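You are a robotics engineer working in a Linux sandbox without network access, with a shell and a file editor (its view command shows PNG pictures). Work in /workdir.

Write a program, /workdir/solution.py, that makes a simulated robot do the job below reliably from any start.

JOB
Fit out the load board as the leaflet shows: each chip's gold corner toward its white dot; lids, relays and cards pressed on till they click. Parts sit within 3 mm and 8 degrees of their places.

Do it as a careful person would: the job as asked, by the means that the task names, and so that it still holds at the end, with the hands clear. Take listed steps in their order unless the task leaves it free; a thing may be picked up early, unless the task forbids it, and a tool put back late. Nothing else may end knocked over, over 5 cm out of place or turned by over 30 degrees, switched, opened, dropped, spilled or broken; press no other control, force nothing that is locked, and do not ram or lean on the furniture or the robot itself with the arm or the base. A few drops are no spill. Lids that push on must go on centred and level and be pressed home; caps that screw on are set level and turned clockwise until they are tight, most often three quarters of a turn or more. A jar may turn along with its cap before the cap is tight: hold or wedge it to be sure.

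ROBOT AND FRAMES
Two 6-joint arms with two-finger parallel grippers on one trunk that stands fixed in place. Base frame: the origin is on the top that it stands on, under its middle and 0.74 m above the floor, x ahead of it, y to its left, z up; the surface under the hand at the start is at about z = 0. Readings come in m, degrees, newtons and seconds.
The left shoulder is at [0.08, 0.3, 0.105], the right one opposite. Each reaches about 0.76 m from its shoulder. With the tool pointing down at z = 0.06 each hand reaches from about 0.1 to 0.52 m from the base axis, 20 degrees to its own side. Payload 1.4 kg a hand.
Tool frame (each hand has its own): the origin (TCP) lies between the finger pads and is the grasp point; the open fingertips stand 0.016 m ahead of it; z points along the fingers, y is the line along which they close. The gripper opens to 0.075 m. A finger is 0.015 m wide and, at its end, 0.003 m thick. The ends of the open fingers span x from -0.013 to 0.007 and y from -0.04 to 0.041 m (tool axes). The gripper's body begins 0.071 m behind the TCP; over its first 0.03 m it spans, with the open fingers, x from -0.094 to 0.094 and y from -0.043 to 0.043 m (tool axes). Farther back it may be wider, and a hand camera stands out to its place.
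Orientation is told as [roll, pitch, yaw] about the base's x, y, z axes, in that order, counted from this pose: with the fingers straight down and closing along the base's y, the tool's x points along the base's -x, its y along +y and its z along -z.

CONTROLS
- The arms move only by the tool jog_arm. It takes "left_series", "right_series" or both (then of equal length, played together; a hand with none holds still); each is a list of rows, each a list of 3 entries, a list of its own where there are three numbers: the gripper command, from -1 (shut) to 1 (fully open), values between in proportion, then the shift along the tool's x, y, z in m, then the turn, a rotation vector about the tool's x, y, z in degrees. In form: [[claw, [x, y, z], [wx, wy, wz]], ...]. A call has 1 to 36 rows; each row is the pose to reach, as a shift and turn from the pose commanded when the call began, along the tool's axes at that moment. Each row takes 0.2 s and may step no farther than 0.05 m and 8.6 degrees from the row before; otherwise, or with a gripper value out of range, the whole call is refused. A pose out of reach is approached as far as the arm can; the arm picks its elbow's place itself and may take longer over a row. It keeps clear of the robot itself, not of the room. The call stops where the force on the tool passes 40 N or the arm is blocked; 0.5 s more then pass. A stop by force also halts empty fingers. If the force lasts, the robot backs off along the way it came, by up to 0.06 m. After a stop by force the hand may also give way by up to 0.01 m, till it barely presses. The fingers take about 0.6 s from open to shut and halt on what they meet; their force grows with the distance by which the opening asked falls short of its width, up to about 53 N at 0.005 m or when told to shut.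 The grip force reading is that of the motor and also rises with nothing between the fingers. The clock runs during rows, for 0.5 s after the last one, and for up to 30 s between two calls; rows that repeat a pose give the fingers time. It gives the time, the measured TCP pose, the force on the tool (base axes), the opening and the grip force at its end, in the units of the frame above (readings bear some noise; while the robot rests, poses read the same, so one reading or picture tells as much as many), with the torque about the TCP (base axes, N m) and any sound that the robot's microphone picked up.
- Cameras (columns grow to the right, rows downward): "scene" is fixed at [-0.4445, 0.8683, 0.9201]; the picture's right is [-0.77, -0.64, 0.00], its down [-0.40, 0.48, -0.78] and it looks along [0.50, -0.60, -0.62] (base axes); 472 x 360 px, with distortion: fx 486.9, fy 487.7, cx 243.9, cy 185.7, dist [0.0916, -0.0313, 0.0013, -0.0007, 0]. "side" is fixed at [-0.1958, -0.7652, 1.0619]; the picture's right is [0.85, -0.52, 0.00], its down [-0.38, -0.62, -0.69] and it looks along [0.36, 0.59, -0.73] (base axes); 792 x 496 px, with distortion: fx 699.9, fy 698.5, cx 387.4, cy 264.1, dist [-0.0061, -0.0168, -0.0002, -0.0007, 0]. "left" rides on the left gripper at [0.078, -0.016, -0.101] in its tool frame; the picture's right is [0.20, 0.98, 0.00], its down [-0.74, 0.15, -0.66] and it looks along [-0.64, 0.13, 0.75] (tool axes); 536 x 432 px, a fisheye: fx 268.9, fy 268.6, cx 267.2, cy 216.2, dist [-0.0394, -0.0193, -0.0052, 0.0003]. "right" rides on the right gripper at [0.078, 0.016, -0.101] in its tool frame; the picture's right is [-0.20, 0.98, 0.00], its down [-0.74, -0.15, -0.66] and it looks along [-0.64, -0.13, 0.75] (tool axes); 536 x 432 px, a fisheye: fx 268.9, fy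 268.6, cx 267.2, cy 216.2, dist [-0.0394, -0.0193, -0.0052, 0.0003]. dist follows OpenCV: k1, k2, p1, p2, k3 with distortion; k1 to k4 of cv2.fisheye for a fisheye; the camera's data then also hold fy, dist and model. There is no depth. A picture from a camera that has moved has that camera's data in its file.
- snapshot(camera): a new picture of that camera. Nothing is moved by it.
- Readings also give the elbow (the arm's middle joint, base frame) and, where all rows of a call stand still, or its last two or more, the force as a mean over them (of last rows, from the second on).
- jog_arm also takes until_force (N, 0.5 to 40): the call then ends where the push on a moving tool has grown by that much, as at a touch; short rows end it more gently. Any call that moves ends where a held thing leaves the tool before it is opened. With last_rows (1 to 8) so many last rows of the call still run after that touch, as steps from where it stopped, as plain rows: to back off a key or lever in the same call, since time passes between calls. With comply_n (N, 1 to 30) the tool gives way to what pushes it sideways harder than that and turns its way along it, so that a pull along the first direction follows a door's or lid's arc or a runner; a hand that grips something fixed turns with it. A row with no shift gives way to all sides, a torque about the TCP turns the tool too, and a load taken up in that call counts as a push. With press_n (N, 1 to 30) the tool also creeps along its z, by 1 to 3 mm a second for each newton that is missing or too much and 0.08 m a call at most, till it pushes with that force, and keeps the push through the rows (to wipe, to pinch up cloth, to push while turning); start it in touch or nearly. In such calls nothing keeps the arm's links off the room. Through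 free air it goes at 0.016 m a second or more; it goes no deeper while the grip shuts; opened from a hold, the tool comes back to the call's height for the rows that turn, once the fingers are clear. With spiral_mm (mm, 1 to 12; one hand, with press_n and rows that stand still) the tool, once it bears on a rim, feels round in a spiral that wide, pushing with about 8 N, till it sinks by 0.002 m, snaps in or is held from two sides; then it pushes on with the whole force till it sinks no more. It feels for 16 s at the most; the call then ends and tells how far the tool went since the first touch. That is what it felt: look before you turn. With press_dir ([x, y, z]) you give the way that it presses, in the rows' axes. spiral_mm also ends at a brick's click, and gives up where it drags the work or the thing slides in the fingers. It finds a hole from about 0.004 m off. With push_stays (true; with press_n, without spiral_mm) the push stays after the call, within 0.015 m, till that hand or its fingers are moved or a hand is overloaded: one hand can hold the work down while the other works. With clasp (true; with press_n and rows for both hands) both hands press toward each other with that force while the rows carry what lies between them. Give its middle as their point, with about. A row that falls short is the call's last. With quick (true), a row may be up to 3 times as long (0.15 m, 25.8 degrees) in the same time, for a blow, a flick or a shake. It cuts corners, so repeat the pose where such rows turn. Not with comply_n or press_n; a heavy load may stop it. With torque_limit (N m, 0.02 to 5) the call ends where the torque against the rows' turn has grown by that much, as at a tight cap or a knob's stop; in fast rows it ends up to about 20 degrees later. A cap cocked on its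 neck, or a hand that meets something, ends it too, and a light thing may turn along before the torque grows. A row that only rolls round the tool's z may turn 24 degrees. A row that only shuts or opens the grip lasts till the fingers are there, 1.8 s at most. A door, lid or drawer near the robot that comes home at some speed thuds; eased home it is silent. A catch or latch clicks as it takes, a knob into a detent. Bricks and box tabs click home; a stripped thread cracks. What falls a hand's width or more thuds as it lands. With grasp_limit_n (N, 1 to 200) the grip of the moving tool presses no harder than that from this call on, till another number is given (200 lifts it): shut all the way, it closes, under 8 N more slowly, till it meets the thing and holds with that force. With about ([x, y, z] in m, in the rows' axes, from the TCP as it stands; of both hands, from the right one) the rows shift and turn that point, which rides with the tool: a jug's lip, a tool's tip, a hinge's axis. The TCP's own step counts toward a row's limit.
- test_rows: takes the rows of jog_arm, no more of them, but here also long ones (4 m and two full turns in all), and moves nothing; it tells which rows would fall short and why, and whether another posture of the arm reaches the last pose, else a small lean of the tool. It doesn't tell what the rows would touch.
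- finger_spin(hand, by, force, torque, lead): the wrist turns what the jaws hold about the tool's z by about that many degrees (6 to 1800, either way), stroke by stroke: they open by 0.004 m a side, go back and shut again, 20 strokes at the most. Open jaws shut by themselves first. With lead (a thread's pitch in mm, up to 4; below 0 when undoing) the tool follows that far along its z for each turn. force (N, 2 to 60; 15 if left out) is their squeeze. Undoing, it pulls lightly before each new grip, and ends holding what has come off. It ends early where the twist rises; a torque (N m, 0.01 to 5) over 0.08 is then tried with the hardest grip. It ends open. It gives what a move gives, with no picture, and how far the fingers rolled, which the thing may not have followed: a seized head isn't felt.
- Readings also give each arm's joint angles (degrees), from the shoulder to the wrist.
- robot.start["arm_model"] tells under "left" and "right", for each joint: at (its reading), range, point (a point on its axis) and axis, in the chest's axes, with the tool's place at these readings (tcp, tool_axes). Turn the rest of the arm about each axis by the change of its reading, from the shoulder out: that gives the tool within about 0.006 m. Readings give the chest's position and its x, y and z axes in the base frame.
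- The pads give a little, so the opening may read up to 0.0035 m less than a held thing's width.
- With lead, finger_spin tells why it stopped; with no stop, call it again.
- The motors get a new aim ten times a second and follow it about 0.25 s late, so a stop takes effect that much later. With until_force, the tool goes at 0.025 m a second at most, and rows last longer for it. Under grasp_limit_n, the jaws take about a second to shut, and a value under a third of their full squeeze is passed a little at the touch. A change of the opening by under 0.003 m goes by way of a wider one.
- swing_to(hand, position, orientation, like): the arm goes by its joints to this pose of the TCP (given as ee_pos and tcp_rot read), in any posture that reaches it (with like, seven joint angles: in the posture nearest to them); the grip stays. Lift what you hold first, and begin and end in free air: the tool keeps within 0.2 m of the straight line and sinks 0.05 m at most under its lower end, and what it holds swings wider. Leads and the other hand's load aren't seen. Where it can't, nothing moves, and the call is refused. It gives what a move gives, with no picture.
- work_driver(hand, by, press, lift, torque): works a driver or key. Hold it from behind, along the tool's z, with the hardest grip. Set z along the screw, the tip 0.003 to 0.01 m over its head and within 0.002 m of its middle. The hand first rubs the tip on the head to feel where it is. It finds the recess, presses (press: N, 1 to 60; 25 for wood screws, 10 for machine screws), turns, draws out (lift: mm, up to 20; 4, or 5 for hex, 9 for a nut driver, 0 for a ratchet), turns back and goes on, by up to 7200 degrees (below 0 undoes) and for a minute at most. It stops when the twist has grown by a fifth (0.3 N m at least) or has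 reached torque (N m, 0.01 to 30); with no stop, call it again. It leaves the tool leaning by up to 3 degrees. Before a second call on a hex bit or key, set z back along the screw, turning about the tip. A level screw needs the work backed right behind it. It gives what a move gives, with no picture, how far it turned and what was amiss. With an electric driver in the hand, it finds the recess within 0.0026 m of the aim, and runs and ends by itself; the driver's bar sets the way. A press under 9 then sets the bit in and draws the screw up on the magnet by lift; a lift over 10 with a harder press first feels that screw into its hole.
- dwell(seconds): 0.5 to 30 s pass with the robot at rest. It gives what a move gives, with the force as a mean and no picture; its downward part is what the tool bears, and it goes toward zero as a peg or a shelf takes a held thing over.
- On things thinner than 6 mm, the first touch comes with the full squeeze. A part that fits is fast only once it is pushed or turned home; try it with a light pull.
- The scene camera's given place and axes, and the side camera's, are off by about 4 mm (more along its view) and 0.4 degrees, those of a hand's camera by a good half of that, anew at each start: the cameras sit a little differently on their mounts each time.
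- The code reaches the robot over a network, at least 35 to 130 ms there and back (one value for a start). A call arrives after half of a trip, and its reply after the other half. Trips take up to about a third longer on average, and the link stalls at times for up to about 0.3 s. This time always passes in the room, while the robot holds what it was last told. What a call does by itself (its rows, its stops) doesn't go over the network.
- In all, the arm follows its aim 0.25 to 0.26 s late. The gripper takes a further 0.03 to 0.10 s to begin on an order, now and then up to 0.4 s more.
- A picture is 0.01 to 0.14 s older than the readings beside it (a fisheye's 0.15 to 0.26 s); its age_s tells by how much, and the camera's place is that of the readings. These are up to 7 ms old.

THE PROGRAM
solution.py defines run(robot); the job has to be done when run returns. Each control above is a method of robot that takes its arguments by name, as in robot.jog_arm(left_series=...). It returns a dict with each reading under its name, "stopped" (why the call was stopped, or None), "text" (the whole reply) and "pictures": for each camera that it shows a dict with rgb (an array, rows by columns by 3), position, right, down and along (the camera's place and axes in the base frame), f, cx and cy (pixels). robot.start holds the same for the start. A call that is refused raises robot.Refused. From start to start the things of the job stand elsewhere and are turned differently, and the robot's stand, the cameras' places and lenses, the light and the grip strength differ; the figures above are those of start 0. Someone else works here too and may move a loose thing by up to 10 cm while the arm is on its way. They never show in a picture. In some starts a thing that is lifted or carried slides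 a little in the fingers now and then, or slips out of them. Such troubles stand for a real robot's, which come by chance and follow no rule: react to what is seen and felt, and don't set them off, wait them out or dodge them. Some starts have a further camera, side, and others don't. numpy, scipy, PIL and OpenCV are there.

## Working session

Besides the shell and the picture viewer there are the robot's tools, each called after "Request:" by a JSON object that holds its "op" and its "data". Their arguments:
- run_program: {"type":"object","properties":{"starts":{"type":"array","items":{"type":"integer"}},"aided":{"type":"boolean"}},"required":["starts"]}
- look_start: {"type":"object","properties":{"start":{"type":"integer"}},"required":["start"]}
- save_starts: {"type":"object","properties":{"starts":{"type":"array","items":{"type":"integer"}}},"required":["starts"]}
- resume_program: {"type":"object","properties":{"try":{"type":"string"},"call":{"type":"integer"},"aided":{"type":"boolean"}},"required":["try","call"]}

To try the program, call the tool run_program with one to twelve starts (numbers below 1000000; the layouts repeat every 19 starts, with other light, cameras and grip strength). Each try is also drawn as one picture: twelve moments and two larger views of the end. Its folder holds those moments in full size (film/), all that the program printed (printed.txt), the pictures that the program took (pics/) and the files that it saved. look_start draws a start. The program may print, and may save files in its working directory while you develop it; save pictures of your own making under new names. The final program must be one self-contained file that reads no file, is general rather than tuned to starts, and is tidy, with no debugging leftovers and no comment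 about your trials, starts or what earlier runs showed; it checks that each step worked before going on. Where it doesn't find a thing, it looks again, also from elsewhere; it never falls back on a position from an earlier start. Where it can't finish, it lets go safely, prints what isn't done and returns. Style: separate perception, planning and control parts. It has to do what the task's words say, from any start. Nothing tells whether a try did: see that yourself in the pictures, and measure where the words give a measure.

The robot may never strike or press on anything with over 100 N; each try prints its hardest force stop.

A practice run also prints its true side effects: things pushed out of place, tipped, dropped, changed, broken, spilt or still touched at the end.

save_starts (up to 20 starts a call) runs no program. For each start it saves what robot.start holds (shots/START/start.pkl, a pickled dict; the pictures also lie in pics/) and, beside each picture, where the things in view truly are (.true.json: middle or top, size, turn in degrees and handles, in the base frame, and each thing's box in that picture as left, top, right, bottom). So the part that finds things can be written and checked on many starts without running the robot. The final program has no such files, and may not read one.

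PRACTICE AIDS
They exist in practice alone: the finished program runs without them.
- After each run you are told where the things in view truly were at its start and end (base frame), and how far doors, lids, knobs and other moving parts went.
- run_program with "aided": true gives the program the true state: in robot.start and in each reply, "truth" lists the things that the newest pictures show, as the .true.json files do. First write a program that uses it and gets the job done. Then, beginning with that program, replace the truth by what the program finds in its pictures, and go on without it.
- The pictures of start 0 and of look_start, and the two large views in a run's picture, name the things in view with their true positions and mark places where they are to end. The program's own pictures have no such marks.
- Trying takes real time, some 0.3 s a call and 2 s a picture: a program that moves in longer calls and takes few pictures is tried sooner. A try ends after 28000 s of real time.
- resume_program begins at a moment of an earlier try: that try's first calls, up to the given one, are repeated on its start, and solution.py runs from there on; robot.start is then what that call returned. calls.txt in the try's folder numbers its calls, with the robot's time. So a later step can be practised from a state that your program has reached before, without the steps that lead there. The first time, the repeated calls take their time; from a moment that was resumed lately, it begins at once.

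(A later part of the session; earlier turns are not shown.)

```bash
cd /workdir; cat src/m_handling.py
```

```text
from l_survey import *


# ======================================================================================================================
# Control: taking a part, setting it down and seating it
# ======================================================================================================================

DOWN = np.array([0.0, 0.0, -1.0])
CLICK = "heard: snap"
PRESS_STEP, PRESS_STEPS, DRAG_FORCE = 4.0, 7, 4.5
ENTERED = 2.8
LIGHT_GRIP, FULL_GRIP = 2.5, 200.0


class Lost(Exception):
    """A part is not where it was thought to be."""


def press_till_click(arm, point, floor):
    """Pushes down at a point, harder and harder, till a catch takes or the tool sinks under a floor; tells whether it took."""
    for _ in range(PRESS_STEPS):
        if CLICK in arm.sounds or arm.tool[2, 3] < floor:
            break
        arm.push(point, PRESS_STEP * DOWN)
        log('   press', arm.tool[:3, 3], arm.reply[arm.hand + '_wrist_force'], CLICK in arm.sounds)  #D
    return CLICK in arm.sounds


class Errand:
    """Work of one hand on one part."""

    def __init__(self, cell, part, hand):
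        self.cell, self.part, self.kind, self.hand, self.arm = cell, part, part.kind, hand, cell.arms[hand]
        self.view, self.aim = None, self.arm.tool

    @property
    def dropped(self):
        return False

    def travel(self, tool):
        self.cell.travel(self.hand, self.cell.calibration.joints(self.hand, tool))

    def rise(self, height):
        """Lifts the tool straight up, as far as the arm reaches."""
        def reaches(tool):
            joints = self.cell.calibration.joints(self.hand, tool)
            return min(joint_margin(joints), robot_clearance(self.hand, joints, np.vstack([BODY_SKIN, fingers]))) > 0

        fingers = finger_skin(self.arm.opening)
        tools = [shift(z=step) @ self.arm.tool for step in np.linspace(height, 0, 8)]
        self.arm.straight(next(filter(reaches, tools), tools[-1]))

    def give_up(self):
        self.arm.relax()
        self.rise(np.clip(70 - self.arm.tool[2, 3], 10, 40))

    def let_go(self):
        self.arm.rest()

    def inspect(self, tool, opening):
        """Looks at the part from close by; tells whether it lies about as it was thought to."""
        self.arm.set_opening(opening)
        self.travel(tool)
        self.view, before = self.arm.look(), self.part.pose
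        match = look_closely(self.kind, self.view, before, self.cell.things(self.part))
        log(' inspect', match.quality, tw(invert(before) @ match.pose) if match.pose is not None else '')  #D
        show('inspect ' + self.kind.name, self.view, (self.kind.shape, before if match.pose is None else match.pose, self.cell.things(self.part), False))  #D
        if match.quality < FAIR_MATCH:
            raise Lost(f"the {self.kind.name} is not where it was seen")
        self.part.pose = match.pose
        return norm(match.pose[:3, 3] - before[:3, 3]) < 8 and angle_between(match.pose, before) < 6


class Touching(Errand):
    """Presses on a part or drags it with the fingertips."""

    def __init__(self, cell, part, touch):
        super().__init__(cell, part, touch.hand)
        self.touch = touch

    def drag(self):
        before, way, self.aim = self.part.middle, self.touch.way, self.touch.tool
        self.part.detours += 1
        if not self.inspect(shift(z=LIFT + 10) @ self.touch.tool, self.touch.opening):
            return
        tool = pose(position=self.part.middle - before) @ self.touch.tool
        self.arm.straight(shift(z=12) @ tool, shift(z=5) @ tool)
        self.arm.settle(shift(z=5) @ tool, 1.2)
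        self.arm.straight(shift(z=-3) @ tool, step=3, free=False)
        log(' touched', tw(invert(tool) @ self.arm.tool), self.arm.reply[self.hand + '_wrist_force'])  #D
        self.part.pose = pose(position=self.draw(tool, way) * unit(way)) @ self.part.pose
        self.arm.relax()
        self.rise(LIFT + 10)

    def draw(self, start, way):
        """Bears lightly on the part and pulls as hard as it takes to move it along a way; tells how far it went."""
        done, pull = 0.0, 2.0
        while done < norm(way) - 3 and pull < 2 * DRAG_FORCE:
            tool = pose(position=min(done + 14, norm(way) + 2) * unit(way)) @ start
            lead = self.arm.deflection(apply(self.arm.tool, (0, 0, TIP_INNER[2])), DRAG_FORCE * DOWN + pull * unit(way))
            self.arm.follow([self.cell.calibration.joints(self.hand, tool) + lead], free=False)
            before, done = done, (self.arm.tool - start)[:3, 3] @ unit(way)
            pull += 1.0 * (done < before + 8)
            log(' dragged', done, pull, (self.arm.tool - start)[:3, 3], way, self.arm.reply[self.hand + '_wrist_force'])  #D
        return done

    def press(self):
        """Presses a part home; tells whether it clicked."""
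        tool = self.touch.tool
        self.arm.set_opening(self.touch.opening)
        self.travel(shift(z=LIFT) @ tool)
        self.view = self.arm.look()
        board = locate_board(self.view, self.cell.board, self.cell.things()[1:])
        tool = (self.cell.board if board is None else board) @ invert(self.cell.board) @ tool
        self.arm.straight(shift(z=14) @ tool)
        self.arm.settle(shift(z=14) @ tool, 0.8)
        self.arm.sounds = ""
        self.arm.straight(shift(z=-3) @ tool, step=3, free=False)
        clicked = press_till_click(self.arm, apply(self.arm.tool, (0, 0, TIP_INNER[2])), tool[2, 3] - 5)
        self.arm.relax()
        self.rise(LIFT + 10)
        return clicked


class Handling(Errand):
    """Takes a part and brings it to its seat or to a place on the way."""

    def __init__(self, cell, part, move):
        super().__init__(cell, part, move.hand)
        self.move, self.grip, self.width = move, move.grip.frame, move.grip.hold.width
        self.board, self.origin, self.gripping = cell.board, part.pose, False

    @property
    def held(self):
        """The part's pose while it is in the hand."""
        return self.arm.tool @ invert(self.grip)

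    @property
    def holding(self):
        return self.gripping and self.arm.opening > self.width - 5

    @property
    def dropped(self):
        return self.gripping and not self.holding

    def check_hold(self):
        self.part.pose = self.held
        if not self.holding:
            raise Lost(f"the {self.kind.name} slipped out of the fingers")

    def carry(self, place):
        """Takes the part through free air to a pose."""
        load = apply(invert(self.grip), self.kind.shape.outline())
        self.cell.travel(self.hand, self.cell.calibration.joints(self.hand, place @ self.grip), load, self.part)
        self.check_hold()

    def approach(self):
        self.aim = self.part.pose @ self.move.skew @ self.grip
        return self.inspect(look_pose(self.aim), self.move.opening)

    def take(self):
        place = self.part.pose @ self.move.skew
        self.origin = place
        tool, rise = place @ self.grip, rise_over(self.cell.terrain(self.part), self.kind, place)
        self.arm.straight(shift(z=14) @ tool, shift(z=7) @ tool, shift(z=3) @ tool, shift(z=1) @ tool)
        self.arm.settle(tool, 0.8)
        log(' down', tw(invert(tool) @ self.arm.tool))  #D
        if self.arm.tool[2, 3] > tool[2, 3] + 3.5 or norm(self.arm.tool[:3, 3] - tool[:3, 3]) > 5:
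            raise Stopped("the fingers met something")
        self.arm.set_opening(0)
        log(' closed', self.arm.opening, tw(invert(tool) @ self.arm.tool))  #D
        if not -4.5 < self.arm.opening - self.width < 2.5 + angle_between(self.move.skew, np.eye(4)) / 3:
            raise Stopped("the fingers missed the part")
        slide = to_twist(invert(tool) @ self.arm.tool) * (1, 0, 1, 0, 1, 0)
        self.grip, self.gripping = self.grip @ from_twist(slide), True
        self.rise(rise + 6)
        self.check_hold()

    def sight_held(self, swung=False):
        """Takes a picture and learns from it how the part sits in the fingers."""
        self.view = self.arm.look()
        keep('held', (self.kind, self.view, self.held))  #D
        others = [(BOARD, self.board)] + self.cell.seated_things(self.board)
        match = locate_held(self.kind, self.view, self.held, others, swung)
        log('  held', match.quality, 0, tw(invert(self.arm.tool @ pose(position=PAD_MIDDLE)) @ match.pose @ invert(self.held) @ self.arm.tool @ pose(position=PAD_MIDDLE)))  #D
        if match.quality > POOR_MATCH:
            self.grip = invert(match.pose) @ self.arm.tool

    def release(self, rise):
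        self.arm.relax()
        self.part.pose, self.gripping = self.held, False
        self.arm.set_opening(self.arm.opening + RELEASE_GAP + 1)
        self.rise(rise)

    def set_down(self, place):
        rise, self.aim = rise_over(self.cell.terrain(self.part), self.kind, place), place @ self.grip
        self.carry(shift(z=rise) @ place)
        self.sight_held()
        show('stage ' + self.kind.name, self.view, (self.kind.shape, self.held, (), True))  #D
        self.arm.straight(shift(z=9) @ place @ self.grip)
        self.arm.settle(shift(z=9) @ place @ self.grip, 2, 1)
        self.arm.straight(shift(z=-4) @ place @ self.grip, step=3, free=False)
        log(' set down', tw(invert(place) @ self.held), (self.held - place)[:3, 3])  #D
        self.check_hold()
        if self.held[2, 3] - place[2, 3] > 7:
            self.cell.felt.append((self.kind.shape, place))
            raise Stopped("the spot is taken")
        self.release(rise + 10)
        self.part.pose = pose(position=(self.part.pose - place)[:3, 3] * (1, 1, 0)) @ place

    def swivel(self):
        """Turns a card in a light grip till it hangs straight from the fingers, with its foot against a wall."""
        cost, wall = best_wall(self.cell.spaces(self.part)[self.hand], self.kind, self.grip)
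        log('  wall', cost, None if wall is None else wall[:3, 3])  #D
        if wall is None:
            raise Stopped("there is no room to stand the card up")
        start = swivel_way(self.board @ wall, self.grip, [0])[0]
        self.carry(shift(z=LIFT + 4) @ start @ invert(self.grip))
        self.sight_held()
        self.sight_board()
        show('before swivel', self.view, (self.kind.shape, self.held, (), True), (BOARD, self.board, self.cell.seated_things(self.board) + [(self.kind.shape, self.held)], False), z=1.6)  #D
        shares, away, tilt = np.linspace(0, 1, 12), (self.board @ wall)[:3, 1], abs(tilt_of(self.grip))
        way = swivel_way(self.board @ wall, self.grip, shares)
        self.arm.straight(pose(position=8 * away - 2 * DOWN) @ way[0])
        self.arm.set_opening(0, grasp_limit_n=LIGHT_GRIP)
        log('  loosened', self.offset(wall), self.arm.opening, self.arm.reply[self.hand + '_grip_force'])  #D
        try:
            self.arm.straight(*[pose(position=-4 * away + (7 - 10 * share) * DOWN) @ tool
                                for tool, share in zip(way, shares)], free=False)
            log('  swung', (self.arm.tool - way[-1])[:3, 3], self.arm.opening, self.arm.reply[self.hand + '_grip_force'])  #D
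            self.arm.relax()
        finally:
            self.arm.set_opening(0, grasp_limit_n=FULL_GRIP)
        self.grip = swivelled(self.grip)
        self.arm.straight(*[pose(position=5 * away - height * DOWN) @ self.arm.tool for height in (4, 20)])
        self.sight_held(swung=True)
        log('  tilt', tilt_of(self.grip), apply(self.grip, PAD_MIDDLE), 'true', truth(self.arm.robot, self.kind))  #D
        show('after swivel', self.view, (self.kind.shape, self.held, (), True), z=2.5)  #D
        self.check_hold()
        if abs(tilt_of(self.grip)) > tilt / 2:
            self.cell.mishaps[self.hand].append(start)

    def sight_board(self):
        """Learns from the last picture where the board is, as this hand sees it."""
        board = locate_board(self.view, self.board, self.cell.seated_things(self.board) + [(self.kind.shape, self.held)])
        log('  board', None if board is None else tw(invert(self.board) @ board))  #D
        self.board = self.board if board is None else board

    def offset(self, seat):
        """Where the held part is, from its seat, in the board's axes."""
        return (invert(self.board) @ self.held - seat)[:3, 3]

    def over(self, seat, height):
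        """The tool's pose with the part at a height over its seat."""
        return self.board @ shift(z=height) @ seat @ self.grip

    def line_up(self, seat, height):
        """Brings the part to a height right over its seat, as seen in pictures of both."""
        for looks in range(1, 5):
            self.sight_held()
            self.sight_board()
            others = self.cell.seated_things(self.board) + [(self.kind.shape, self.held)]  #D
            show('seat ' + self.kind.name, self.view, (self.kind.shape, self.held, (), True), (BOARD, self.board, others, False), z=1.6)  #D
            tool = self.over(seat, height)
            space = self.cell.spaces(self.part)[self.hand]
            if not space.admits(space.joints(self.over(seat, 0)), self.width):
                raise Stopped("the part has turned in the fingers")
            before = norm(self.offset(seat)[:2])
            for _ in range(3):
                if norm(self.offset(seat)[:2]) > 0.45 or angle_between(self.arm.tool, tool) > 1 or self.offset(seat)[2] > height + 2:
                    self.arm.straight(shift(z=4) @ tool, tool)
                    log('  now', self.offset(seat), angle_between(self.arm.tool, tool))  #D
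            self.check_hold()
            if looks > 1 and before < 1.5:
                break

    def lies_under(self, seat, height):
        """Whether the part has clicked, or is in line with its seat and less than a height over it."""
        offset = self.offset(seat)
        return CLICK in self.arm.sounds or (offset[2] < height and norm(offset[:2]) < 3.5)

    def push_till_under(self, seat, height, steps):
        for _ in range(steps):
            if not self.lies_under(seat, height):
                self.arm.push(self.held[:3, 3], PRESS_STEP * DOWN)
                log('  pushed', self.offset(seat), self.arm.reply[self.hand + '_wrist_force'])  #D

    def push_home(self, seat):
        """Pushes a part that has entered its seat all the way in; tells whether it got there."""
        self.arm.straight(self.over(seat, -3), step=6, free=False)
        log('  home', self.offset(seat), self.arm.reply[self.hand + '_wrist_force'])  #D
        if self.kind.clicks:
            return press_till_click(self.arm, self.held[:3, 3], self.over(seat, -3)[2, 3])
        self.push_till_under(seat, 1.2, 3)
        return self.lies_under(seat, 3)

    def insert(self, seat, entry):
        """Lowers the part into its seat, feeling for the way past the rim or pins if need be; tells whether it is home."""
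        self.arm.sounds = ""
        self.arm.straight(self.over(seat, max(-2, entry - 9)), step=3, free=False)
        log('  in', self.offset(seat), entry, self.arm.reply[self.hand + '_wrist_force'])  #D
        self.push_till_under(seat, entry - ENTERED, 1)
        if self.lies_under(seat, entry - ENTERED) and self.push_home(seat):
            return True
        self.check_hold()
        self.arm.relax()
        self.arm.feel_round(DOWN, 5, 3)
        log('  spiral', self.offset(seat), self.arm.reply[self.hand + '_wrist_force'])  #D
        self.check_hold()
        return self.lies_under(seat, entry - ENTERED / 2) and self.push_home(seat)

    def seat(self, step):
        """Puts the part in its seat and lets go; tells whether it clicked."""
        seat = invert(self.cell.board) @ self.move.goal
        entry = self.kind.entry - step.seat[2, 3]
        for _ in range(3):
            if self.kind in CARDS and abs(tilt_of(self.grip)) > SLIGHT_TILT:
                self.swivel()
        self.aim = self.move.goal @ self.grip
        self.carry(self.board @ shift(z=entry + 12) @ seat)
        for attempt in range(3):
            self.line_up(seat, entry + 2.5)
            if self.insert(seat, entry):
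                break
            self.arm.relax()
            if self.kind.clicks and attempt and self.lies_under(seat, entry - ENTERED):
                break
            self.arm.straight(self.over(seat, entry + 8))
        else:
            raise Stopped("the part does not go in")
        self.release(entry + 24)
        log('  released', (invert(self.board) @ self.part.pose - seat)[:3, 3], CLICK in self.arm.sounds)  #D
        self.part.pose = self.cell.board @ seat
        return CLICK in self.arm.sounds

    def give_up(self):
        """Leaves the part in a safe place and takes the hand away."""
        if self.gripping:
            self.part.pose = self.held
        if not self.holding:
            if self.arm.opening > 3:
                self.arm.set_opening(max(self.move.opening, self.arm.opening))
            super().give_up()
            return
        self.arm.relax()
        self.rise(max(0, rise_over(self.cell.terrain(self.part), self.kind, self.held)))
        place = refuge(self.cell.spaces(self.part)[self.hand], self.kind, self.move.grip._replace(frame=self.grip),
                       self.cell.free_spots(self.part))
        self.set_down(self.origin if place is None else place)

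    def let_go(self):
        """Lowers the part straight down onto whatever is there, and opens the fingers."""
        if self.holding:
            gap = self.cell.terrain(self.part).clearance(apply(self.held, self.kind.shape.outline()), 0)
            self.arm.straight(shift(z=-gap - 3) @ self.arm.tool, free=False)
            self.release(LIFT)
```

```bash
cd /workdir; cat src/l_survey.py src/k_arm.py
```

```text
from k_arm import *


# ======================================================================================================================
# Control: the survey of the table
# ======================================================================================================================

BOARD_IN_SIGHT = 665.0


class Unfinished(Exception):
    """The job, or a step of it, cannot be done."""


class Part:
    """A part that has been found."""

    def __init__(self, kind, place):
        self.kind, self.pose = kind, place
        self.detours = 0

    @property
    def middle(self):
        return apply(self.pose, self.kind.shape.middle())


class Cell:
    """Both arms and what is known of the table."""

    def __init__(self, robot):
        self.calibration = Calibration({hand: read_mount(robot.start, hand) for hand in SIDES})
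        self.arms = {hand: Arm(robot, hand, self.calibration) for hand in SIDES}
        self.surroundings, self.heights = Surroundings(), assumed_heights()
        self.tray, self.loose, self.seated = None, [], {}
        self.hands, self.working = list(SIDES), set(SIDES)
        self.mishaps, self.felt = {hand: [] for hand in SIDES}, []

    @property
    def board(self):
        return self.calibration.board

    def seated_things(self, board=None):
        return [(step.kind.shape, (self.board if board is None else board) @ step.seat) for step in self.seated.values()]

    def things(self, without=None):
        """The shapes and poses of all that is known to be on the table."""
        things = [(shape, place) for shape, place in ((BOARD, self.board), (TRAY, self.tray)) if place is not None]
        return things + self.seated_things() + [(part.kind.shape, part.pose) for part in self.loose if part is not without]

    def missing(self, kind):
        """How many parts of a kind are neither seated nor known to lie somewhere."""
        return (sum(step.kind is kind and step.name not in self.seated for step in STEPS)
                - sum(part.kind is kind for part in self.loose))

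    def terrain(self, without=None):
        return Terrain(self.heights, self.things(without) + self.felt)

    def free_spots(self, without=None):
        return free_spots(self.surroundings, self.terrain(without), self.board, 16)

    def spaces(self, without=None):
        terrain = self.terrain(without)
        return {hand: Space(hand, self.calibration, terrain, self.mishaps[hand]) for hand in SIDES}

    def travel(self, hand, joints, load=np.zeros((0, 3)), without=None):
        """Takes an arm to a posture through free air, after parking the other."""
        spaces = self.spaces(without)
        for other in self.working - {hand}:
            self._travel(spaces[other], parked_joints(other))
        self.working = {hand}
        self._travel(spaces[hand], joints, load)

    def _travel(self, space, joints, load=np.zeros((0, 3))):
        arm = self.arms[space.hand]
        opening = max(arm.opening, arm.opening_asked)
        way, clearance = space.route(arm.joints, joints, opening, load)
        if clearance < -10 or not space.admits(joints, opening):
            raise Stopped("no clear way")
        arm.follow(way)

    def look_from(self, hand, joints):
        self.travel(hand, joints)
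        if self.arms[hand].opening_asked < FULL_OPENING:
            self.arms[hand].set_opening(FULL_OPENING)
        return self.arms[hand].look()

    def park(self):
        for hand in sorted(self.working):
            self._travel(self.spaces()[hand], parked_joints(hand))
        self.working = set()


class Survey:
    """Calibrates the arms on the board and looks over the table."""

    def __init__(self, cell):
        self.cell, self.calibration = cell, cell.calibration
        self.views, self.sighted, self.traces, self.misses, self.decoys = [], [], [], [], []
        spaces = cell.spaces()
        self.viewpoints = {hand: [joints for joints in viewpoints(hand)
                                  if spaces[hand].travel_clearance(joints, FULL_OPENING, np.zeros((0, 3))) > 5]
                           for hand in SIDES}

    def take(self, hand, joints):
        self.views.append(self.cell.look_from(hand, joints))
        return self.views[-1]

    def relocate(self):
        for view in self.views:
            self.calibration.locate(view)

    def imagined(self, hand, joints):
        """A view as it would be from a posture, without its picture."""
        view = copy.copy(next(view for view in self.views if view.hand == hand))
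        view.camera = self.calibration.tool(hand, joints) @ self.calibration.mount(hand)
        view.to_camera = invert(view.camera)
        return view

    def find_board(self):
        for swing in (20, -15, 50):
            for hand, side in SIDES.items():
                self.take(hand, np.array([-side * swing, -15, 92, 78, 0, 0.0]))
            spots = blob_spots(colour_map(self.views, "green", BOARD_TOP), 124, 250, 1, MAP_CELLS[..., 0] < 400)
            if len(spots) and any(view.shows(spots[0] + flat_offsets(120, 30)).mean() > 0.6 for view in self.views):
                self.calibration.board = shift(*spots[0][:2], BOARD_TOP)
                return
        raise Unfinished("the board was not found")

    def board_share(self, view):
        """How much of the board a view shows from near enough."""
        spots = apply(self.cell.board, lattice(np.linspace(-60, 60, 4), np.linspace(-120, 120, 7), [0]))
        return view.shows(spots).mean() * (norm(view.eye - self.cell.board[:3, 3]) < 470)

    def sight(self, view):
        """Adds a view of the board to the calibration."""
        if view not in self.sighted and self.board_share(self.calibration.locate(view)) > 0.45:
            fit = sight_board(view, self.cell.board, self.calibration.doubt(view))
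            if fit is not None:
                self.calibration.add_board(view, fit)
                self.sighted.append(view)

    def calibration_postures(self, hand, count):
        """The postures with the board well in sight that tell most about the arm's errors."""
        options = []
        for joints in self.viewpoints[hand]:
            view = self.imagined(hand, joints)
            if self.board_share(view) > 0.7:
                camera, twists = self.calibration.camera_jacobian(hand, joints)
                noise = POSE_NOISE * max(1, norm(view.eye - self.cell.board[:3, 3]) / 260) ** 2
                options.append((joints, (adjoint(invert(camera)) @ twists) / noise[:, None]))
        information, chosen = np.diag(ERROR_SPREADS ** -2), []
        for _ in range(min(count, len(options))):
            gains = [np.linalg.slogdet(information + rows.T @ rows)[1] for _, rows in options]
            joints, rows = options.pop(int(np.argmax(gains)))
            information += rows.T @ rows
            chosen.append(joints)
        return chosen

    def covering_postures(self, wanted, count, views):
        """Postures that add most to the sight of the wanted spots in these views, as pairs of hand and joints."""
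        def worth(view):
            return view.shows(wanted) * np.clip((340 / norm(wanted - view.eye)) ** 2 - 0.25, 0, 1)

        options = [(hand, joints) for hand in self.cell.hands for joints in self.viewpoints[hand] if joints[4] == 0]
        worths = np.array([worth(self.imagined(*option)) for option in options])
        cover, chosen = sum((worth(view) for view in views), np.zeros(len(wanted))), []
        while len(chosen) < count:
            gains = (np.exp(-1.5 * cover) * (1 - np.exp(-1.5 * worths))).mean(1)
            if gains.max() < 0.006:
                break
            chosen.append(options[gains.argmax()])
            cover += worths[gains.argmax()]
            worths[gains.argmax()] = 0
        return chosen

    def in_turn(self, hand, postures):
        """The postures in an order that keeps the way short."""
        postures, here = list(postures), self.cell.arms[hand].joints
        while postures:
            here = postures.pop(int(np.argmin([norm((joints - here) * (2, 1, 1, 1, 1, 1)) for joints in postures])))
            yield here

    def calibrate(self):
        cell = self.cell
        cell.hands = [hand for hand in reversed(SIDES) if norm((cell.board[:3, 3] - arm_base(hand))[:2]) < BOARD_IN_SIGHT]
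        for hand in cell.hands:
            for joints in self.in_turn(hand, self.calibration_postures(hand, 6)):
                self.sight(self.take(hand, joints))
            own = [view for view in self.views if view.hand == hand]
            self.calibration.add_fingers(hand, fit_fingers(own, self.calibration.mount(hand)))
            self.relocate()
        cell.hands = [hand for hand in cell.hands if self.calibration.knows(hand)]
        self.views = [view for view in self.views if view.hand in cell.hands]
        if not cell.hands:
            raise Unfinished("the board was not found")

    def overlook(self, wanted, count, views=()):
        """Takes pictures that, with the given ones, show the wanted spots; returns the new ones."""
        chosen, before = self.covering_postures(wanted, count, views), len(self.views)
        for hand in sorted(SIDES, key=lambda hand: hand not in self.cell.working):
            for joints in self.in_turn(hand, [joints for owner, joints in chosen if owner == hand]):
                self.take(hand, joints)
        return self.views[before:]

    def work_area(self):
        spots = lattice(np.arange(10, 620, 25), np.arange(-560, 561, 25) + self.cell.board[1, 3], [0])
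        return spots[np.min([norm(spots - arm_base(hand)) for hand in self.cell.hands], 0) < 660]

    def map_surroundings(self):
        """Works out the heights of all that is not one of the known things."""
        cell = self.cell
        self.traces += cell.things()
        cell.surroundings = Surroundings()
        for view in self.views:
            cell.surroundings.add(view, self.traces)
        cell.heights = cell.surroundings.heights(cell.board)

    def find(self, kind, views, area, least=FAIR_MATCH, **options):
        """Adds the missing parts of a kind that these pictures show to the loose ones."""
        cell = self.cell
        matches = find_parts(kind, views, cell.board, cell.tray, area, cell.missing(kind), cell.things() + self.decoys, **options)
        log(' find', kind.name, [(round(float(m.quality), 2), apply(m.pose, kind.shape.middle()).round().tolist(), round(float(m.pose[2, 2]), 2)) for m in matches]) if options or any(m.quality < GOOD_MATCH for m in matches) or len(matches) < cell.missing(kind) else 0  #D
        cell.loose += [Part(kind, match.pose) for match in matches if match.quality > least]

    def hunt(self, kind, last_place=None, views=()):
        """Looks for the missing parts of a kind: in the pictures at hand, round a last place, then all over the table."""
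        cell, views = self.cell, list(views)
        rounds = [(self.work_area(), 14, True, GOOD_MATCH), (self.work_area(), 0, True, FAIR_MATCH)]
        if last_place is not None:
            spot = apply(last_place, kind.shape.middle()) * (1, 1, 0)
            near, distances = spot + flat_offsets(130, 26), norm(MAP_CELLS - spot)
            rounds = [(near, 0, distances < 140, GOOD_MATCH), (near, 3, distances < 170, GOOD_MATCH)] + rounds
        for wanted, count, area, least in rounds:
            if cell.missing(kind) and count:
                views += self.overlook(wanted, count, views)
            if cell.missing(kind) and views:
                self.find(kind, views, area & cell.surroundings.open_area(), least, thorough=True, last_place=last_place)
        if cell.missing(kind):
            self.decoys = []
        self.map_surroundings()

    def hunt_afresh(self, kind):
        self.cell.loose = [part for part in self.cell.loose if part.kind is not kind]
        self.hunt(kind)

    def seek(self, part, view):
        """Looks for a part that is not where it was thought to be. A place that has misled twice is passed over."""
        if any(norm(part.middle - spot) < 12 for spot in self.misses):
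            self.decoys.append((part.kind.shape, part.pose))
        self.misses.append(part.middle)
        self.cell.loose.remove(part)
        self.hunt(part.kind, part.pose, [view])

    def run(self):
        cell = self.cell
        self.find_board()
        self.calibrate()
        self.overlook(self.work_area(), 16, self.views)
        for view in self.views:
            self.sight(view)
        self.relocate()
        tray = find_tray(self.views, cell.board)
        cell.tray = tray.pose if tray.quality > FAIR_MATCH else None
        self.map_surroundings()
        for kind in KINDS:
            self.find(kind, self.views, cell.surroundings.open_area())
        self.map_surroundings()
from j_touches import *


# ======================================================================================================================
# Control: one arm
# ======================================================================================================================

JOINT_STIFFNESS = np.array([80, 80, 80, 10, 10, 10]) * 1000 * np.radians(1) ** 2
JOINT_FRICTION = np.array([0.2, 0.5, 0.38, 0.22, 0.32, 0.34])
JOINT_PLAY = np.array([0.1, 0, 0, 0, 0, 0])


class Stopped(Exception):
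    """A move ended early."""


def read_tool(reply, hand):
    rotation = Rotation.from_euler("xyz", reply[hand + "_tcp_rot"], degrees=True).as_matrix() @ TOOL_DOWN
    return pose(rotation, 1000 * np.array(reply[hand + "_ee_pos"]))


def read_mount(reply, hand):
    picture = reply["pictures"][hand]
    axes = Rotation.from_matrix(np.array([picture["right"], picture["down"], picture["along"]]).T).as_matrix()
    return invert(read_tool(reply, hand)) @ pose(axes, 1000 * np.array(picture["position"]))


class Lag:
    """By how much each joint trails its command, either way. What is learnt of it holds only close by."""

    def __init__(self):
        self.extra = {1: np.zeros(6), -1: np.zeros(6)}

    def expected(self, directions, moves):
        extra = np.where(directions > 0, self.extra[1], self.extra[-1])
        return JOINT_FRICTION * directions + extra * np.exp(-abs(moves) / 2)

    def learn(self, lags, directions, moves):
        for way, extra in self.extra.items():
            extra *= np.exp(-abs(moves) / 2)
            extra += 0.7 * (directions == way) * (np.clip(lags - way * JOINT_FRICTION, -0.6, 0.6) - extra)


class Arm:
    """Moves one arm to true poses, making up for its errors and its friction."""

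    def __init__(self, robot, hand, calibration):
        self.robot, self.hand, self.calibration = robot, hand, calibration
        self.reply, self.lag = robot.start, Lag()
        self.readings = inverse_kinematics(hand, read_tool(robot.start, hand))
        self.command, self.swing_side = None, 0.0
        self.opening_asked, self.table_colour, self.sounds = FULL_OPENING, TABLE_RGB, ""

    @property
    def tool(self):
        return self.calibration.tool(self.hand, self.readings, self.swing_side)

    @property
    def joints(self):
        """The readings, with the first joint's play taken out."""
        return self.readings - JOINT_PLAY * self.swing_side

    @property
    def opening(self):
        return 1000 * self.reply[self.hand + "_width"]

    def _take(self, reply):
        readings = inverse_kinematics(self.hand, read_tool(reply, self.hand))
        self.swing_side = np.clip(self.swing_side + (readings[0] - self.readings[0]) / JOINT_PLAY[0], -1, 1)
        self.reply, self.readings = reply, readings
        self.sounds += reply["text"]

    def rest(self):
        """Commands the pose that the arm has, so that the command is known and the arm pushes on nothing."""
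        tool = forward_kinematics(self.hand, self.readings)
        orientation = Rotation.from_matrix(tool[:3, :3] @ TOOL_DOWN).as_euler("xyz", degrees=True)
        self.command = self.readings.copy()
        self._take(self.robot.swing_to(hand=self.hand, position=(tool[:3, 3] / 1000).tolist(),
                                       orientation=orientation.tolist()))

    def send(self, commands, **options):
        """Plays joint commands as rows."""
        if self.command is None:
            self.rest()
        commands = [posture for pair in zip([self.command] + commands, commands)
                    for posture in postures_between(self.hand, pair, 46, 8.2)]
        claw = float(np.clip(2 * self.opening_asked / FULL_OPENING - 1, -1, 1))
        for first in range(0, len(commands), 36):
            back = invert(forward_kinematics(self.hand, self.command))
            twists = [to_twist(back @ forward_kinematics(self.hand, joints)) for joints in commands[first:first + 36]]
            rows = [[claw, (twist[:3] / 1000).tolist(), np.degrees(twist[3:]).tolist()] for twist in twists]
            try:
                self._take(self.robot.jog_arm(**{self.hand + "_series": rows}, **options))
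            except self.robot.Refused as refusal:
                raise Stopped(f"a move was refused: {refusal}") from refusal
            self.command = commands[first:first + 36][-1]
            if self.reply["stopped"] or "out of reach" in self.reply["text"]:
                self.command = None
                raise Stopped(self.reply["stopped"] or "out of reach")

    def follow(self, way, free=True, **options):
        """Takes the joints through a list of postures, leading each by the lag to be expected."""
        if self.command is None:
            self.rest()
        start, previous, command = self.readings, self.joints, self.command
        commands, directions = [], np.zeros(6)
        for joints in way:
            moving = abs(joints - previous) > 0.04
            directions = np.where(moving, np.sign(joints - previous), directions)
            previous = np.where(moving, joints, previous)
            ahead = joints + JOINT_PLAY * directions + self.lag.expected(directions, joints - start)
            command = np.where(directions != 0, ahead, np.clip(command, joints - JOINT_FRICTION, joints + JOINT_FRICTION))
            commands.append(command)
        self.send(commands + [command], **options)
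        self.lag.learn(self.command - self.readings, directions * free, self.readings - start)

    def straight(self, *tools, step=12.0, **options):
        """Moves the tool in straight lines through true poses."""
        way = []
        for start, end in zip((self.tool, *tools), tools):
            count = int(max(norm(end[:3, 3] - start[:3, 3]) / step, angle_between(start, end) / 5)) + 1
            way += [self.calibration.joints(self.hand, blend(start, end, share)) for share in np.linspace(0, 1, count + 1)[1:]]
        self.follow([np.clip(joints, JOINT_LOW - 1, JOINT_HIGH + 1) for joints in way], **options)

    def settle(self, tool, tolerance, tries=2):
        """Corrects what is left of an error after a move."""
        for _ in range(tries):
            if norm(self.tool[:3, 3] - tool[:3, 3]) > tolerance:
                self.straight(tool)

    def deflection(self, point, force):
        """By how much the command has to lead the soft joints for them to push with a force at a point."""
        return np.r_[force, np.cross(point, force)] @ joint_twists(self.hand, self.readings) / JOINT_STIFFNESS

    def push(self, point, force):
        """Pushes with this much more force at a point."""
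        self.send([self.command + share * self.deflection(point, force) for share in (0.5, 1, 1)])

    def relax(self):
        """Takes the command back to where the arm is."""
        self.follow([self.joints], free=False)

    def feel_round(self, direction, force, width):
        """Presses on in a direction and feels for a hole in a spiral."""
        try:
            self.send([self.command] * 2, press_n=force, spiral_mm=width, press_dir=(direction @ self.tool[:3, :3]).tolist())
        except Stopped:
            pass
        self.rest()

    def set_opening(self, opening, **options):
        self.opening_asked = opening
        if self.command is None:
            self.rest()
        self.send([self.command] * 2, **options)

    def look(self):
        picture = self.robot.snapshot(camera=self.hand)["pictures"][self.hand]
        view = self.calibration.locate(View(picture, self.hand, self.readings, self.swing_side, self.opening))
        colour = table_colour(view)
        view.table_colour = self.table_colour = self.table_colour if colour is None else colour
        return view
```

```bash
cd /workdir; cat src/j_grasps.py src/j_touches.py
```

```text
from i_motion import *


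# ======================================================================================================================
# Planning: grips, and moves of parts
# ======================================================================================================================

PAD_POINTS = lattice(np.arange(-8, 6), [0], np.arange(1.5, 16))
GRIP_SLIDES = lattice(np.arange(-6, 6.1, 1.5), [0], np.arange(-7, 7.1, 0.75))
TIP_CLEARANCE, LEAST_OVERLAP, STEEPEST = 1.2, 30, 56
RELEASE_GAP, LIFT = 6.0, 24.0
SLIGHT_TILT = 16.0
LEAST_GRIP_COST, GOOD_PLAN, DETOUR_COST, HARD_PICK = 0.35, 1.5, 1.5, 4.5
SKEWS = [turn_z(turn) @ turn_x(roll) @ turn_y(lean) for turn, roll, lean in sorted(
    lattice((0, -15, 15, -30, 30), (0, -14, 14), (0, -14, 14))[1:], key=norm)]

# The corners on and round the board in which a card's foot may be set, with y pointing out of the wall.
WALLS = ([turn_z(turn) @ shift(y=SLOTS_Y[0] + SLOT_SIDE) for turn in (0, 180)]
         + [turn_z(turn) @ shift(y=BASE_SIZE[1] / 2, z=-BOARD_TOP) for turn in (0, 180)]
         + [turn_z(turn) @ shift(x, BASE_SIZE[0] / 2, -BOARD_TOP) for turn in (90, -90) for x in (-90, 0, 90)])

# frame: the tool's pose in the part's frame. skew: the turn that the closing jaws give the part, in its own frame.
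Grip = namedtuple("Grip", "frame hold")
Move = namedtuple("Move", "cost hand grip opening goal skew final", defaults=(np.eye(4), False))


def lean_of(tool):
    """The angle between the fingers and straight down."""
    return np.degrees(np.arccos(np.clip(-tool[2, 2], -1, 1)))


def centred_grips(kind):
    """The grips with the pads on the middles of two faces, at all tilts about the line of closing."""
    return [Grip(shift(z=(hold.bottom + hold.top) / 2) @ turn_z(hold.heading + flip) @ turn_y(tilt) @ pose(TOOL_DOWN)
                 @ pose(position=-PAD_MIDDLE), hold)
            for hold in kind.holds for flip in (0, 180) for tilt in np.arange(-180, 180, 7.5)]


def look_pose(tool):
    """Where the hand waits over a part to look at it."""
    return shift(z=18) @ tool @ shift(z=-32)


def tilt_of(frame):
    """By how much the fingers point aside from straight down a card that they hold by the ends of its handle."""
    return np.degrees(np.arctan2(frame[1, 2], -frame[2, 2])) if abs(frame[0, 1]) > 0.9 else 0.0


def swivelled(frame, share=1.0):
    """Such a grip, turned a share of the way to where the fingers point straight down the card."""
    return shift(z=HANDLE_MIDDLE) @ turn_x(-share * tilt_of(frame)) @ shift(z=-HANDLE_MIDDLE) @ frame


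def swivel_way(wall, frame, shares):
    """Tool poses that lean a card's foot into the corner under a wall, and swivel the card in the fingers about it."""
    tilt = tilt_of(frame)
    foot = wall @ shift(z=1.5) @ turn_z(0 if tilt > 0 else 180)
    return [foot @ turn_x((share - 1) * tilt / 2) @ swivelled(frame, share) for share in shares]


def rise_over(terrain, kind, place):
    """How far a part has to be lifted to be clear of all that is round it."""
    return LIFT - 8 - min(0, terrain.clearance(apply(place, kind.shape.outline()), 12))


def posture_cost(space, tools, opening):
    """The strain of taking these tool poses, or infinity if one is out of reach or the hand's bulk is in the way."""
    cost = 0.0
    for tool in tools:
        joints = space.joints(tool)
        margin = min(joint_margin(joints), joints[2] - JOINT_LOW[2] - 5)
        room = space.bulk_clearance(joints, tool, opening) if margin > 1.5 else -1
        if room < 0:
            return np.inf
        cost = max(cost, max(0, 12 - margin) / 8 + max(0, 10 - room) / 10 + max(0, 45 - joints[2]) / 50)
    return cost + space.bad_luck(tools[0])


def swivel_cost(space, kind, wall, frame):
    """How hard it is to swivel a card against a wall."""
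    shares, outline, width = (0, 0.35, 0.7, 1), kind.shape.outline(), kind.holds[0].width
    way = swivel_way(wall, frame, shares)
    points = [apply(tool, np.vstack([finger_skin(width), apply(invert(swivelled(frame, share)), outline[outline[:, 2] > 20])]))
              for tool, share in zip(way, shares)]
    floor = apply(wall, lattice(np.linspace(-34, 34, 7), (6, 14, 22), [2]))
    if space.terrain.clearance(np.vstack(points), 4) < 4 or space.terrain.clearance(floor, 1) < 0:
        return np.inf
    return posture_cost(space, way + [shift(z=LIFT + 6) @ way[0], shift(z=LIFT) @ way[-1]], width)


def best_wall(space, kind, frame):
    """The cost of swivelling a card at the wall that suits its grip best, and that wall in the board's frame."""
    best = (np.inf, None)
    for index, wall in enumerate(WALLS):
        if best[0] > 0.1 * index:
            best = min(best, (0.1 * index + swivel_cost(space, kind, space.calibration.board @ wall, frame), wall),
                       key=lambda option: option[0])
    return best


def finger_room(terrain, tool, openings, margins):
    """For each slide of the grip, the widest of the margins that the fingers' ends keep from things, or zero."""
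    skin = np.vstack([finger_skin(opening) for opening in openings])
    points = apply(tool, skin[skin[:, 2] > -25] + GRIP_SLIDES[:, None])
    return np.max([margin * (terrain.clearance(points, margin) >= TIP_CLEARANCE) for margin in margins], 0)


def overlap_cost(grip):
    """For each slide of the grip, how poorly the pads cover the faces."""
    hold = grip.hold
    points = apply(turn_z(-hold.heading) @ grip.frame, PAD_POINTS + GRIP_SLIDES[:, None])[..., [0, 2]]
    points -= (0, (hold.bottom + hold.top) / 2)
    half = np.array([hold.length, hold.top - hold.bottom]) / 2
    covered = np.clip(half + 0.5 - abs(points), 0, 1).prod(-1)
    area = covered.sum(1)
    off_centre = abs((points * covered[..., None]).sum(1) / (area[:, None] + 1e-6)) @ (0.12, 0.06)
    overhang = np.maximum(0, -points[..., 1].min(1) - half[1] + TIP_CLEARANCE)
    return np.where(area < LEAST_OVERLAP, np.inf, 60 / (area + 1e-6) + off_centre + 0.25 * overhang)


def stages(kind, spot, lies):
    """The poses in which a part may be set down at a spot."""
    return [resting(kind, turn_z(heading) @ lie, *spot[:2]) for lie in lies for heading in range(0, 360, 45)
            if heading < 360 / kind.symmetry or abs(lie[2, 2]) < 0.99]


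def placing_cost(space, kind, grip, place):
    """How hard it is to bring a part that is held in a certain way to a place."""
    tool = shift(z=2) @ place @ grip.frame
    if lean_of(tool) > STEEPEST + 8:
        return np.inf
    tools = [tool, shift(z=rise_over(space.terrain, kind, place)) @ tool]
    return (lean_of(tool) / 28) ** 2 + posture_cost(space, tools, grip.hold.width + RELEASE_GAP)


def refuge(space, kind, grip, spots):
    """A good pose close by in which to set a held part down, or None. A card may be left to lie down from a lean."""
    lies = (kind.lies[0], turn_x(50)) if kind in CARDS else kind.lies[:3]
    best, limit = None, 8.0
    for remoteness, spot in zip(itertools.count(0, 0.4), spots):
        for place in stages(kind, spot, lies) if remoteness < limit else ():
            cost = remoteness + 1 - place[2, :3] @ lies[0][2, :3] + placing_cost(space, kind, grip, place)
            if cost < limit:
                best, limit = place, cost
    return best


class Stance:
    """A pose at which a part is taken or set down, and how hard it is to get there with each grip."""

    def __init__(self, planner, place, taking):
        self.planner, self.pose, self.taking = planner, place, taking
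        self.rise = rise_over(planner.terrain, planner.kind, place)
        leans = np.degrees(np.arccos(np.clip(-planner.directions @ place[2, :3], -1, 1)))
        self.lean_costs = np.where(leans < STEEPEST, (leans / (45 if taking else 28)) ** 2, np.inf)
        self.strains = {}

    def tool(self, frame):
        return self.pose @ frame

    def strain(self, hand, number):
        if (hand, number) not in self.strains:
            grip = self.planner.grips[number]
            tool = shift(z=2) @ self.tool(grip.frame)
            passage = [tool, shift(z=self.rise + 4) @ tool] + [look_pose(tool)] * self.taking
            self.strains[hand, number] = posture_cost(self.planner.spaces[hand], passage, grip.hold.width + 12)
        return self.strains[hand, number]


class SlotStance(Stance):
    """A card's seat. A card that is held aslant is first swivelled in the fingers, best with its face toward the camera."""

    def __init__(self, planner, place):
        super().__init__(planner, place, False)
        tilts = np.array([abs(tilt_of(grip.frame)) for grip in planner.grips])
        edge_on = np.array([abs(apply(grip.frame, CAMERA_BALLS[1])[1]) < 40 for grip in planner.grips])
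        swivel_costs = np.where(tilts < 2 * STEEPEST - 10, 0.3 + (tilts / 100) ** 2 + 2.5 * edge_on, np.inf)
        self.lean_costs = np.where(tilts > SLIGHT_TILT, swivel_costs, self.lean_costs)

    def tool(self, frame):
        return self.pose @ (swivelled(frame) if abs(tilt_of(frame)) > SLIGHT_TILT else frame)

    def strain(self, hand, number):
        frame, strain, swivels = self.planner.grips[number].frame, super().strain(hand, number), self.planner.swivels
        if strain == np.inf or abs(tilt_of(frame)) <= SLIGHT_TILT:
            return strain
        if (hand, number) not in swivels:
            swivels[hand, number] = best_wall(self.planner.spaces[hand], self.planner.kind, frame)[0]
        return strain + swivels[hand, number]


class FreeAir:
    """A stance that suits every grip."""

    pose, lean_costs = None, 0.0

    @staticmethod
    def tool(frame):
        return shift(z=900) @ frame

    @staticmethod
    def strain(hand, number):
        return 0.0


class Planner:
    """Finds how to take one part where it lies and bring it to a seat."""

    def __init__(self, spaces, kind, place, seat):
        self.spaces, self.kind = spaces, kind
        self.terrain = next(iter(spaces.values())).terrain
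        self.grips, self.swivels = centred_grips(kind), {}
        self.directions = np.array([grip.frame[:3, 2] for grip in self.grips])
        self.start = Stance(self, place, True)
        self.seats = [SlotStance(self, seat @ twin) if kind in CARDS else Stance(self, seat @ twin, False)
                      for twin in twins(kind)[:2]]
        self.pick_cost = self.cost_of_taking(self.start)
        self.direct = self.best_move(self.start, self.seats) if self.pick_cost < np.inf else None

    def fitted(self, hand, grip, start, goal):
        """Slides a grip to where it holds best while the fingers have room at both ends of the move."""
        width, best = grip.hold.width, Move(np.inf, hand, grip, 0, goal.pose)
        room = finger_room(self.terrain, goal.tool(grip.frame), (width, width + RELEASE_GAP), (1, 2, 3))
        costs = grip.hold.cost + overlap_cost(grip) + np.array([np.inf, 0.5, 0.2, 0])[room]
        for gap, gap_cost in ((16, 0), (10, 0.3), (6, 0.8)):
            if costs.min() + gap_cost < best.cost:
                room = finger_room(self.terrain, start.tool(grip.frame), (width + 2, width + gap), (1, 2, 3))
                total = costs + gap_cost + np.array([np.inf, 1.2, 0.4, 0])[room]
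                if total.min() < best.cost:
                    slid = grip._replace(frame=grip.frame @ pose(position=GRIP_SLIDES[total.argmin()]))
                    best = Move(total.min(), hand, slid, width + gap, goal.pose)
        return best

    def best_move(self, start, goals, limit=np.inf):
        """The cheapest move under the limit from one stance to any of the others, or None."""
        best = None
        for bound, number, index in sorted((cost, number, index) for index, goal in enumerate(goals)
                                           for number, cost in enumerate(start.lean_costs + goal.lean_costs)):
            if bound + LEAST_GRIP_COST >= limit:
                break
            goal = goals[index]
            first, second = (goal, start) if goal in self.seats else (start, goal)
            strain, hand = min((first.strain(hand, number) + second.strain(hand, number)
                                if first.strain(hand, number) < limit else np.inf, hand) for hand in self.spaces)
            if bound + strain + LEAST_GRIP_COST < limit:
                move = self.fitted(hand, self.grips[number], start, goal)
                if bound + strain + move.cost < limit:
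                    limit = bound + strain + move.cost
                    best = move._replace(cost=limit, final=goal in self.seats)
        return best

    def cost_of_taking(self, stance):
        move = self.best_move(stance, [FreeAir])
        return move.cost if move else np.inf

    def promise(self):
        """A rough cost by which to choose among like parts."""
        return self.direct.cost if self.direct else 10 + min(self.pick_cost, 10)

    def useful_lies(self):
        """A card is only ever laid flat, and any other part stays upright if it is."""
        return self.kind.lies[:1 if self.kind in CARDS or self.start.pose[2, 2] > 0.9 else 3]

    def by_stage(self, groups, limit):
        """The first move of the cheapest way under the limit that leads over one of the stages, or None."""
        best, patience = None, 3
        for group in groups:
            if limit < GOOD_PLAN or not patience:
                break
            for stage in group:
                onward = self.best_move(Stance(self, stage, True), self.seats, limit - LEAST_GRIP_COST / 2)
                there = onward and self.best_move(self.start, [Stance(self, stage, False)], 2 * (limit - onward.cost))
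                if there:
                    best, limit = there, onward.cost + there.cost / 2
            patience -= limit < np.inf
        return best

    def stepping_stones(self, spot):
        """The stages at a spot from which the part can be taken up again and put down the right way up."""
        righted = [Stance(self, stage, False) for stage in stages(self.kind, spot, self.kind.lies[:1])]
        return [Stance(self, stage, False) for stage in stages(self.kind, spot, self.useful_lies())
                if self.best_move(Stance(self, stage, True), righted, 2 * HARD_PICK)]

    def fetching(self, spots):
        """A move that just brings a part nearer or turns it round, if need be with jaws that meet it askew, or None."""
        middle, stones = pose(position=self.kind.shape.middle()), {}
        for turn in [np.eye(4)] + (SKEWS if is_small(self.kind) else []):
            skew = middle @ turn @ invert(middle)
            start = Stance(self, self.start.pose @ skew, True)
            for index, spot in enumerate(spots if self.cost_of_taking(start) < np.inf else ()):
                if index not in stones:
                    stones[index] = self.stepping_stones(spot)
                move = self.best_move(start, stones[index], 2 * HARD_PICK)
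                if move:
                    return move._replace(skew=skew)
        return None

    def next_move(self, spots, perches, detours):
        """The part's next move, into its seat or to a spot or perch on the way there, or None."""
        move = self.direct
        if self.pick_cost < np.inf:
            groups = [perches] + [stages(self.kind, spot, self.useful_lies()) for spot in spots]
            move = self.by_stage(groups, move.cost - DETOUR_COST * (1 + detours) if move else np.inf) or move
        return move or self.fetching(spots)
from j_grasps import *


# ======================================================================================================================
# Planning: pressing and dragging with the fingertips
# ======================================================================================================================

FINGERTIP = np.array([TIP_INNER, TIP_OUTER, (-8.5, 0, 15), (-8.5, 2.7, 15), TIP_BACK])
DRAGS = np.array([length * np.array([cos(heading), sin(heading), 0])
                  for length in (35, 65, 95) for heading in range(0, 360, 30)])

# tool: the tool's pose when the fingertips touch the part. way: how far they then draw it.
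Touch = namedtuple("Touch", "cost hand tool opening way")


def orientations(leans):
    """Tool orientations with the fingers leaning by these angles, to all sides."""
    return [turn_z(side) @ turn_y(lean) @ turn_z(heading - side) @ pose(TOOL_DOWN)
            for lean in leans for side in range(0, 360 if lean else 1, 30) for heading in range(0, 360, 30)]


def touching(orientation, point, opening):
    """The tool pose that sets the fingers' lowest corners on a point."""
    corners = apply(orientation, np.vstack([finger_points(FINGERTIP, side, opening) for side in (-1, 1)]))
    return pose(position=point - corners[corners[:, 2] < corners[:, 2].min() + 1.2].mean(0)) @ orientation


def touch_cost(space, tools, opening):
    skin = finger_skin(opening)
    if min(space.terrain.clearance(apply(tool, skin[skin[:, 2] > -25]), 2) for tool in tools) < TIP_CLEARANCE:
        return np.inf
    return (lean_of(tools[0]) / 30) ** 2 + posture_cost(space, tools + [shift(z=LIFT) @ tool for tool in tools], opening)


def plan_press(spaces, kind, place):
    """How to press straight down on a part that stands in its seat, or None."""
    top = apply(place, (0, 0, kind.shape.vertices()[:, 2].max()))
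    opening = 2 * kind.bore + 8 if kind.bore else 0.0
    for leans in ((0,), (10, 20)):
        tools = [touching(orientation, top, opening) for orientation in orientations(leans)]
        options = [Touch(touch_cost(space, [tool], opening), hand, tool, opening, np.zeros(3))
                   for hand, space in spaces.items() for tool in tools]
        best = min(options, key=lambda touch: touch.cost)
        if best.cost < np.inf:
            return best
    return None


def top_points(kind, place):
    """A few points on a lying part's highest faces, well apart and away from their rims."""
    own = Terrain(np.zeros(MAP_CELLS.shape[:2]), [(kind.shape, place)])
    middle = apply(place, kind.shape.middle())
    points = middle + flat_offsets(30, 1.5)
    points[:, 2] = own.height(points)
    level = own.height(points[:, None] + flat_offsets(4, 4) * 1.1).min(1) > points[:, 2].max() - 1.5
    points = points[level & (norm((points - middle)[:, :2]) >= (kind.bore and kind.bore + 5))]
    chosen, spacing = [], 4 if is_small(kind) else 16
    for point in points[np.argsort(norm(points - middle))]:
        if all(norm(point - other) > spacing for other in chosen):
            chosen.append(point)
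    return chosen


def slides_freely(terrain, kind, place, way):
    """Whether a part meets nothing on a way that it does not already rest on."""
    outline = apply(place, kind.shape.outline())
    allowed = np.maximum(terrain.height(outline, 5), np.maximum(3, outline[:, 2] - 2))
    return all((terrain.height(outline + share * way, 3) <= allowed).all() for share in np.linspace(0.15, 1.1, 9))


def plan_drag(planner, spots):
    """How to draw a part that is hard to take to where it is easier, or None."""
    kind, place, spaces = planner.kind, planner.start.pose, planner.spaces
    starts = [Touch(touch_cost(space, [tool], 0.0), hand, tool, 0.0, None)
              for point in top_points(kind, place) for hand, space in spaces.items()
              if norm(point - arm_base(hand)) < 640
              for tool in (touching(orientation, point, 0.0) for orientation in orientations((0, 14, 26, 35, 42)))]
    starts = sorted((touch for touch in starts if touch.cost < np.inf), key=lambda touch: touch.cost)

    def hardship(way):
        there = pose(position=way) @ place
        astray = min((norm((spot - there[:3, 3])[:2]) for spot in spots), default=0.0)
        return min(planner.cost_of_taking(Stance(planner, there, True)), 2 * HARD_PICK) + astray / 150 + norm(way) / 200

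    ways = [way for way in DRAGS if starts and slides_freely(planner.terrain, kind, place, way)]
    best, limit = None, hardship(np.zeros(3)) + 0.3
    for cost, way in sorted(((hardship(way), way) for way in ways), key=lambda option: option[0]):
        for touch in starts[:60]:
            if cost + touch.cost / 4 >= limit:
                break
            tools = [pose(position=share * way) @ touch.tool for share in (0, 0.55, 1.1)]
            total = cost + touch_cost(spaces[touch.hand], tools, 0.0) / 4
            if total < limit:
                best, limit = touch._replace(cost=total, way=way), total
    return best


def plan_action(planner, spots, tray, detours):
    """The next move or drag of a part, or None."""
    homes = [tray @ home for home in CHIP.homes] if planner.kind is CHIP and tray is not None else []
    perches = [place for place in homes if planner.terrain.height(place[:3, 3]) < PEDESTAL_TOP + 2]
    drag = plan_drag(planner, spots) if HARD_PICK < planner.pick_cost < np.inf and detours < 3 else None
    return drag or planner.next_move(spots, perches, detours) or plan_drag(planner, spots)
```

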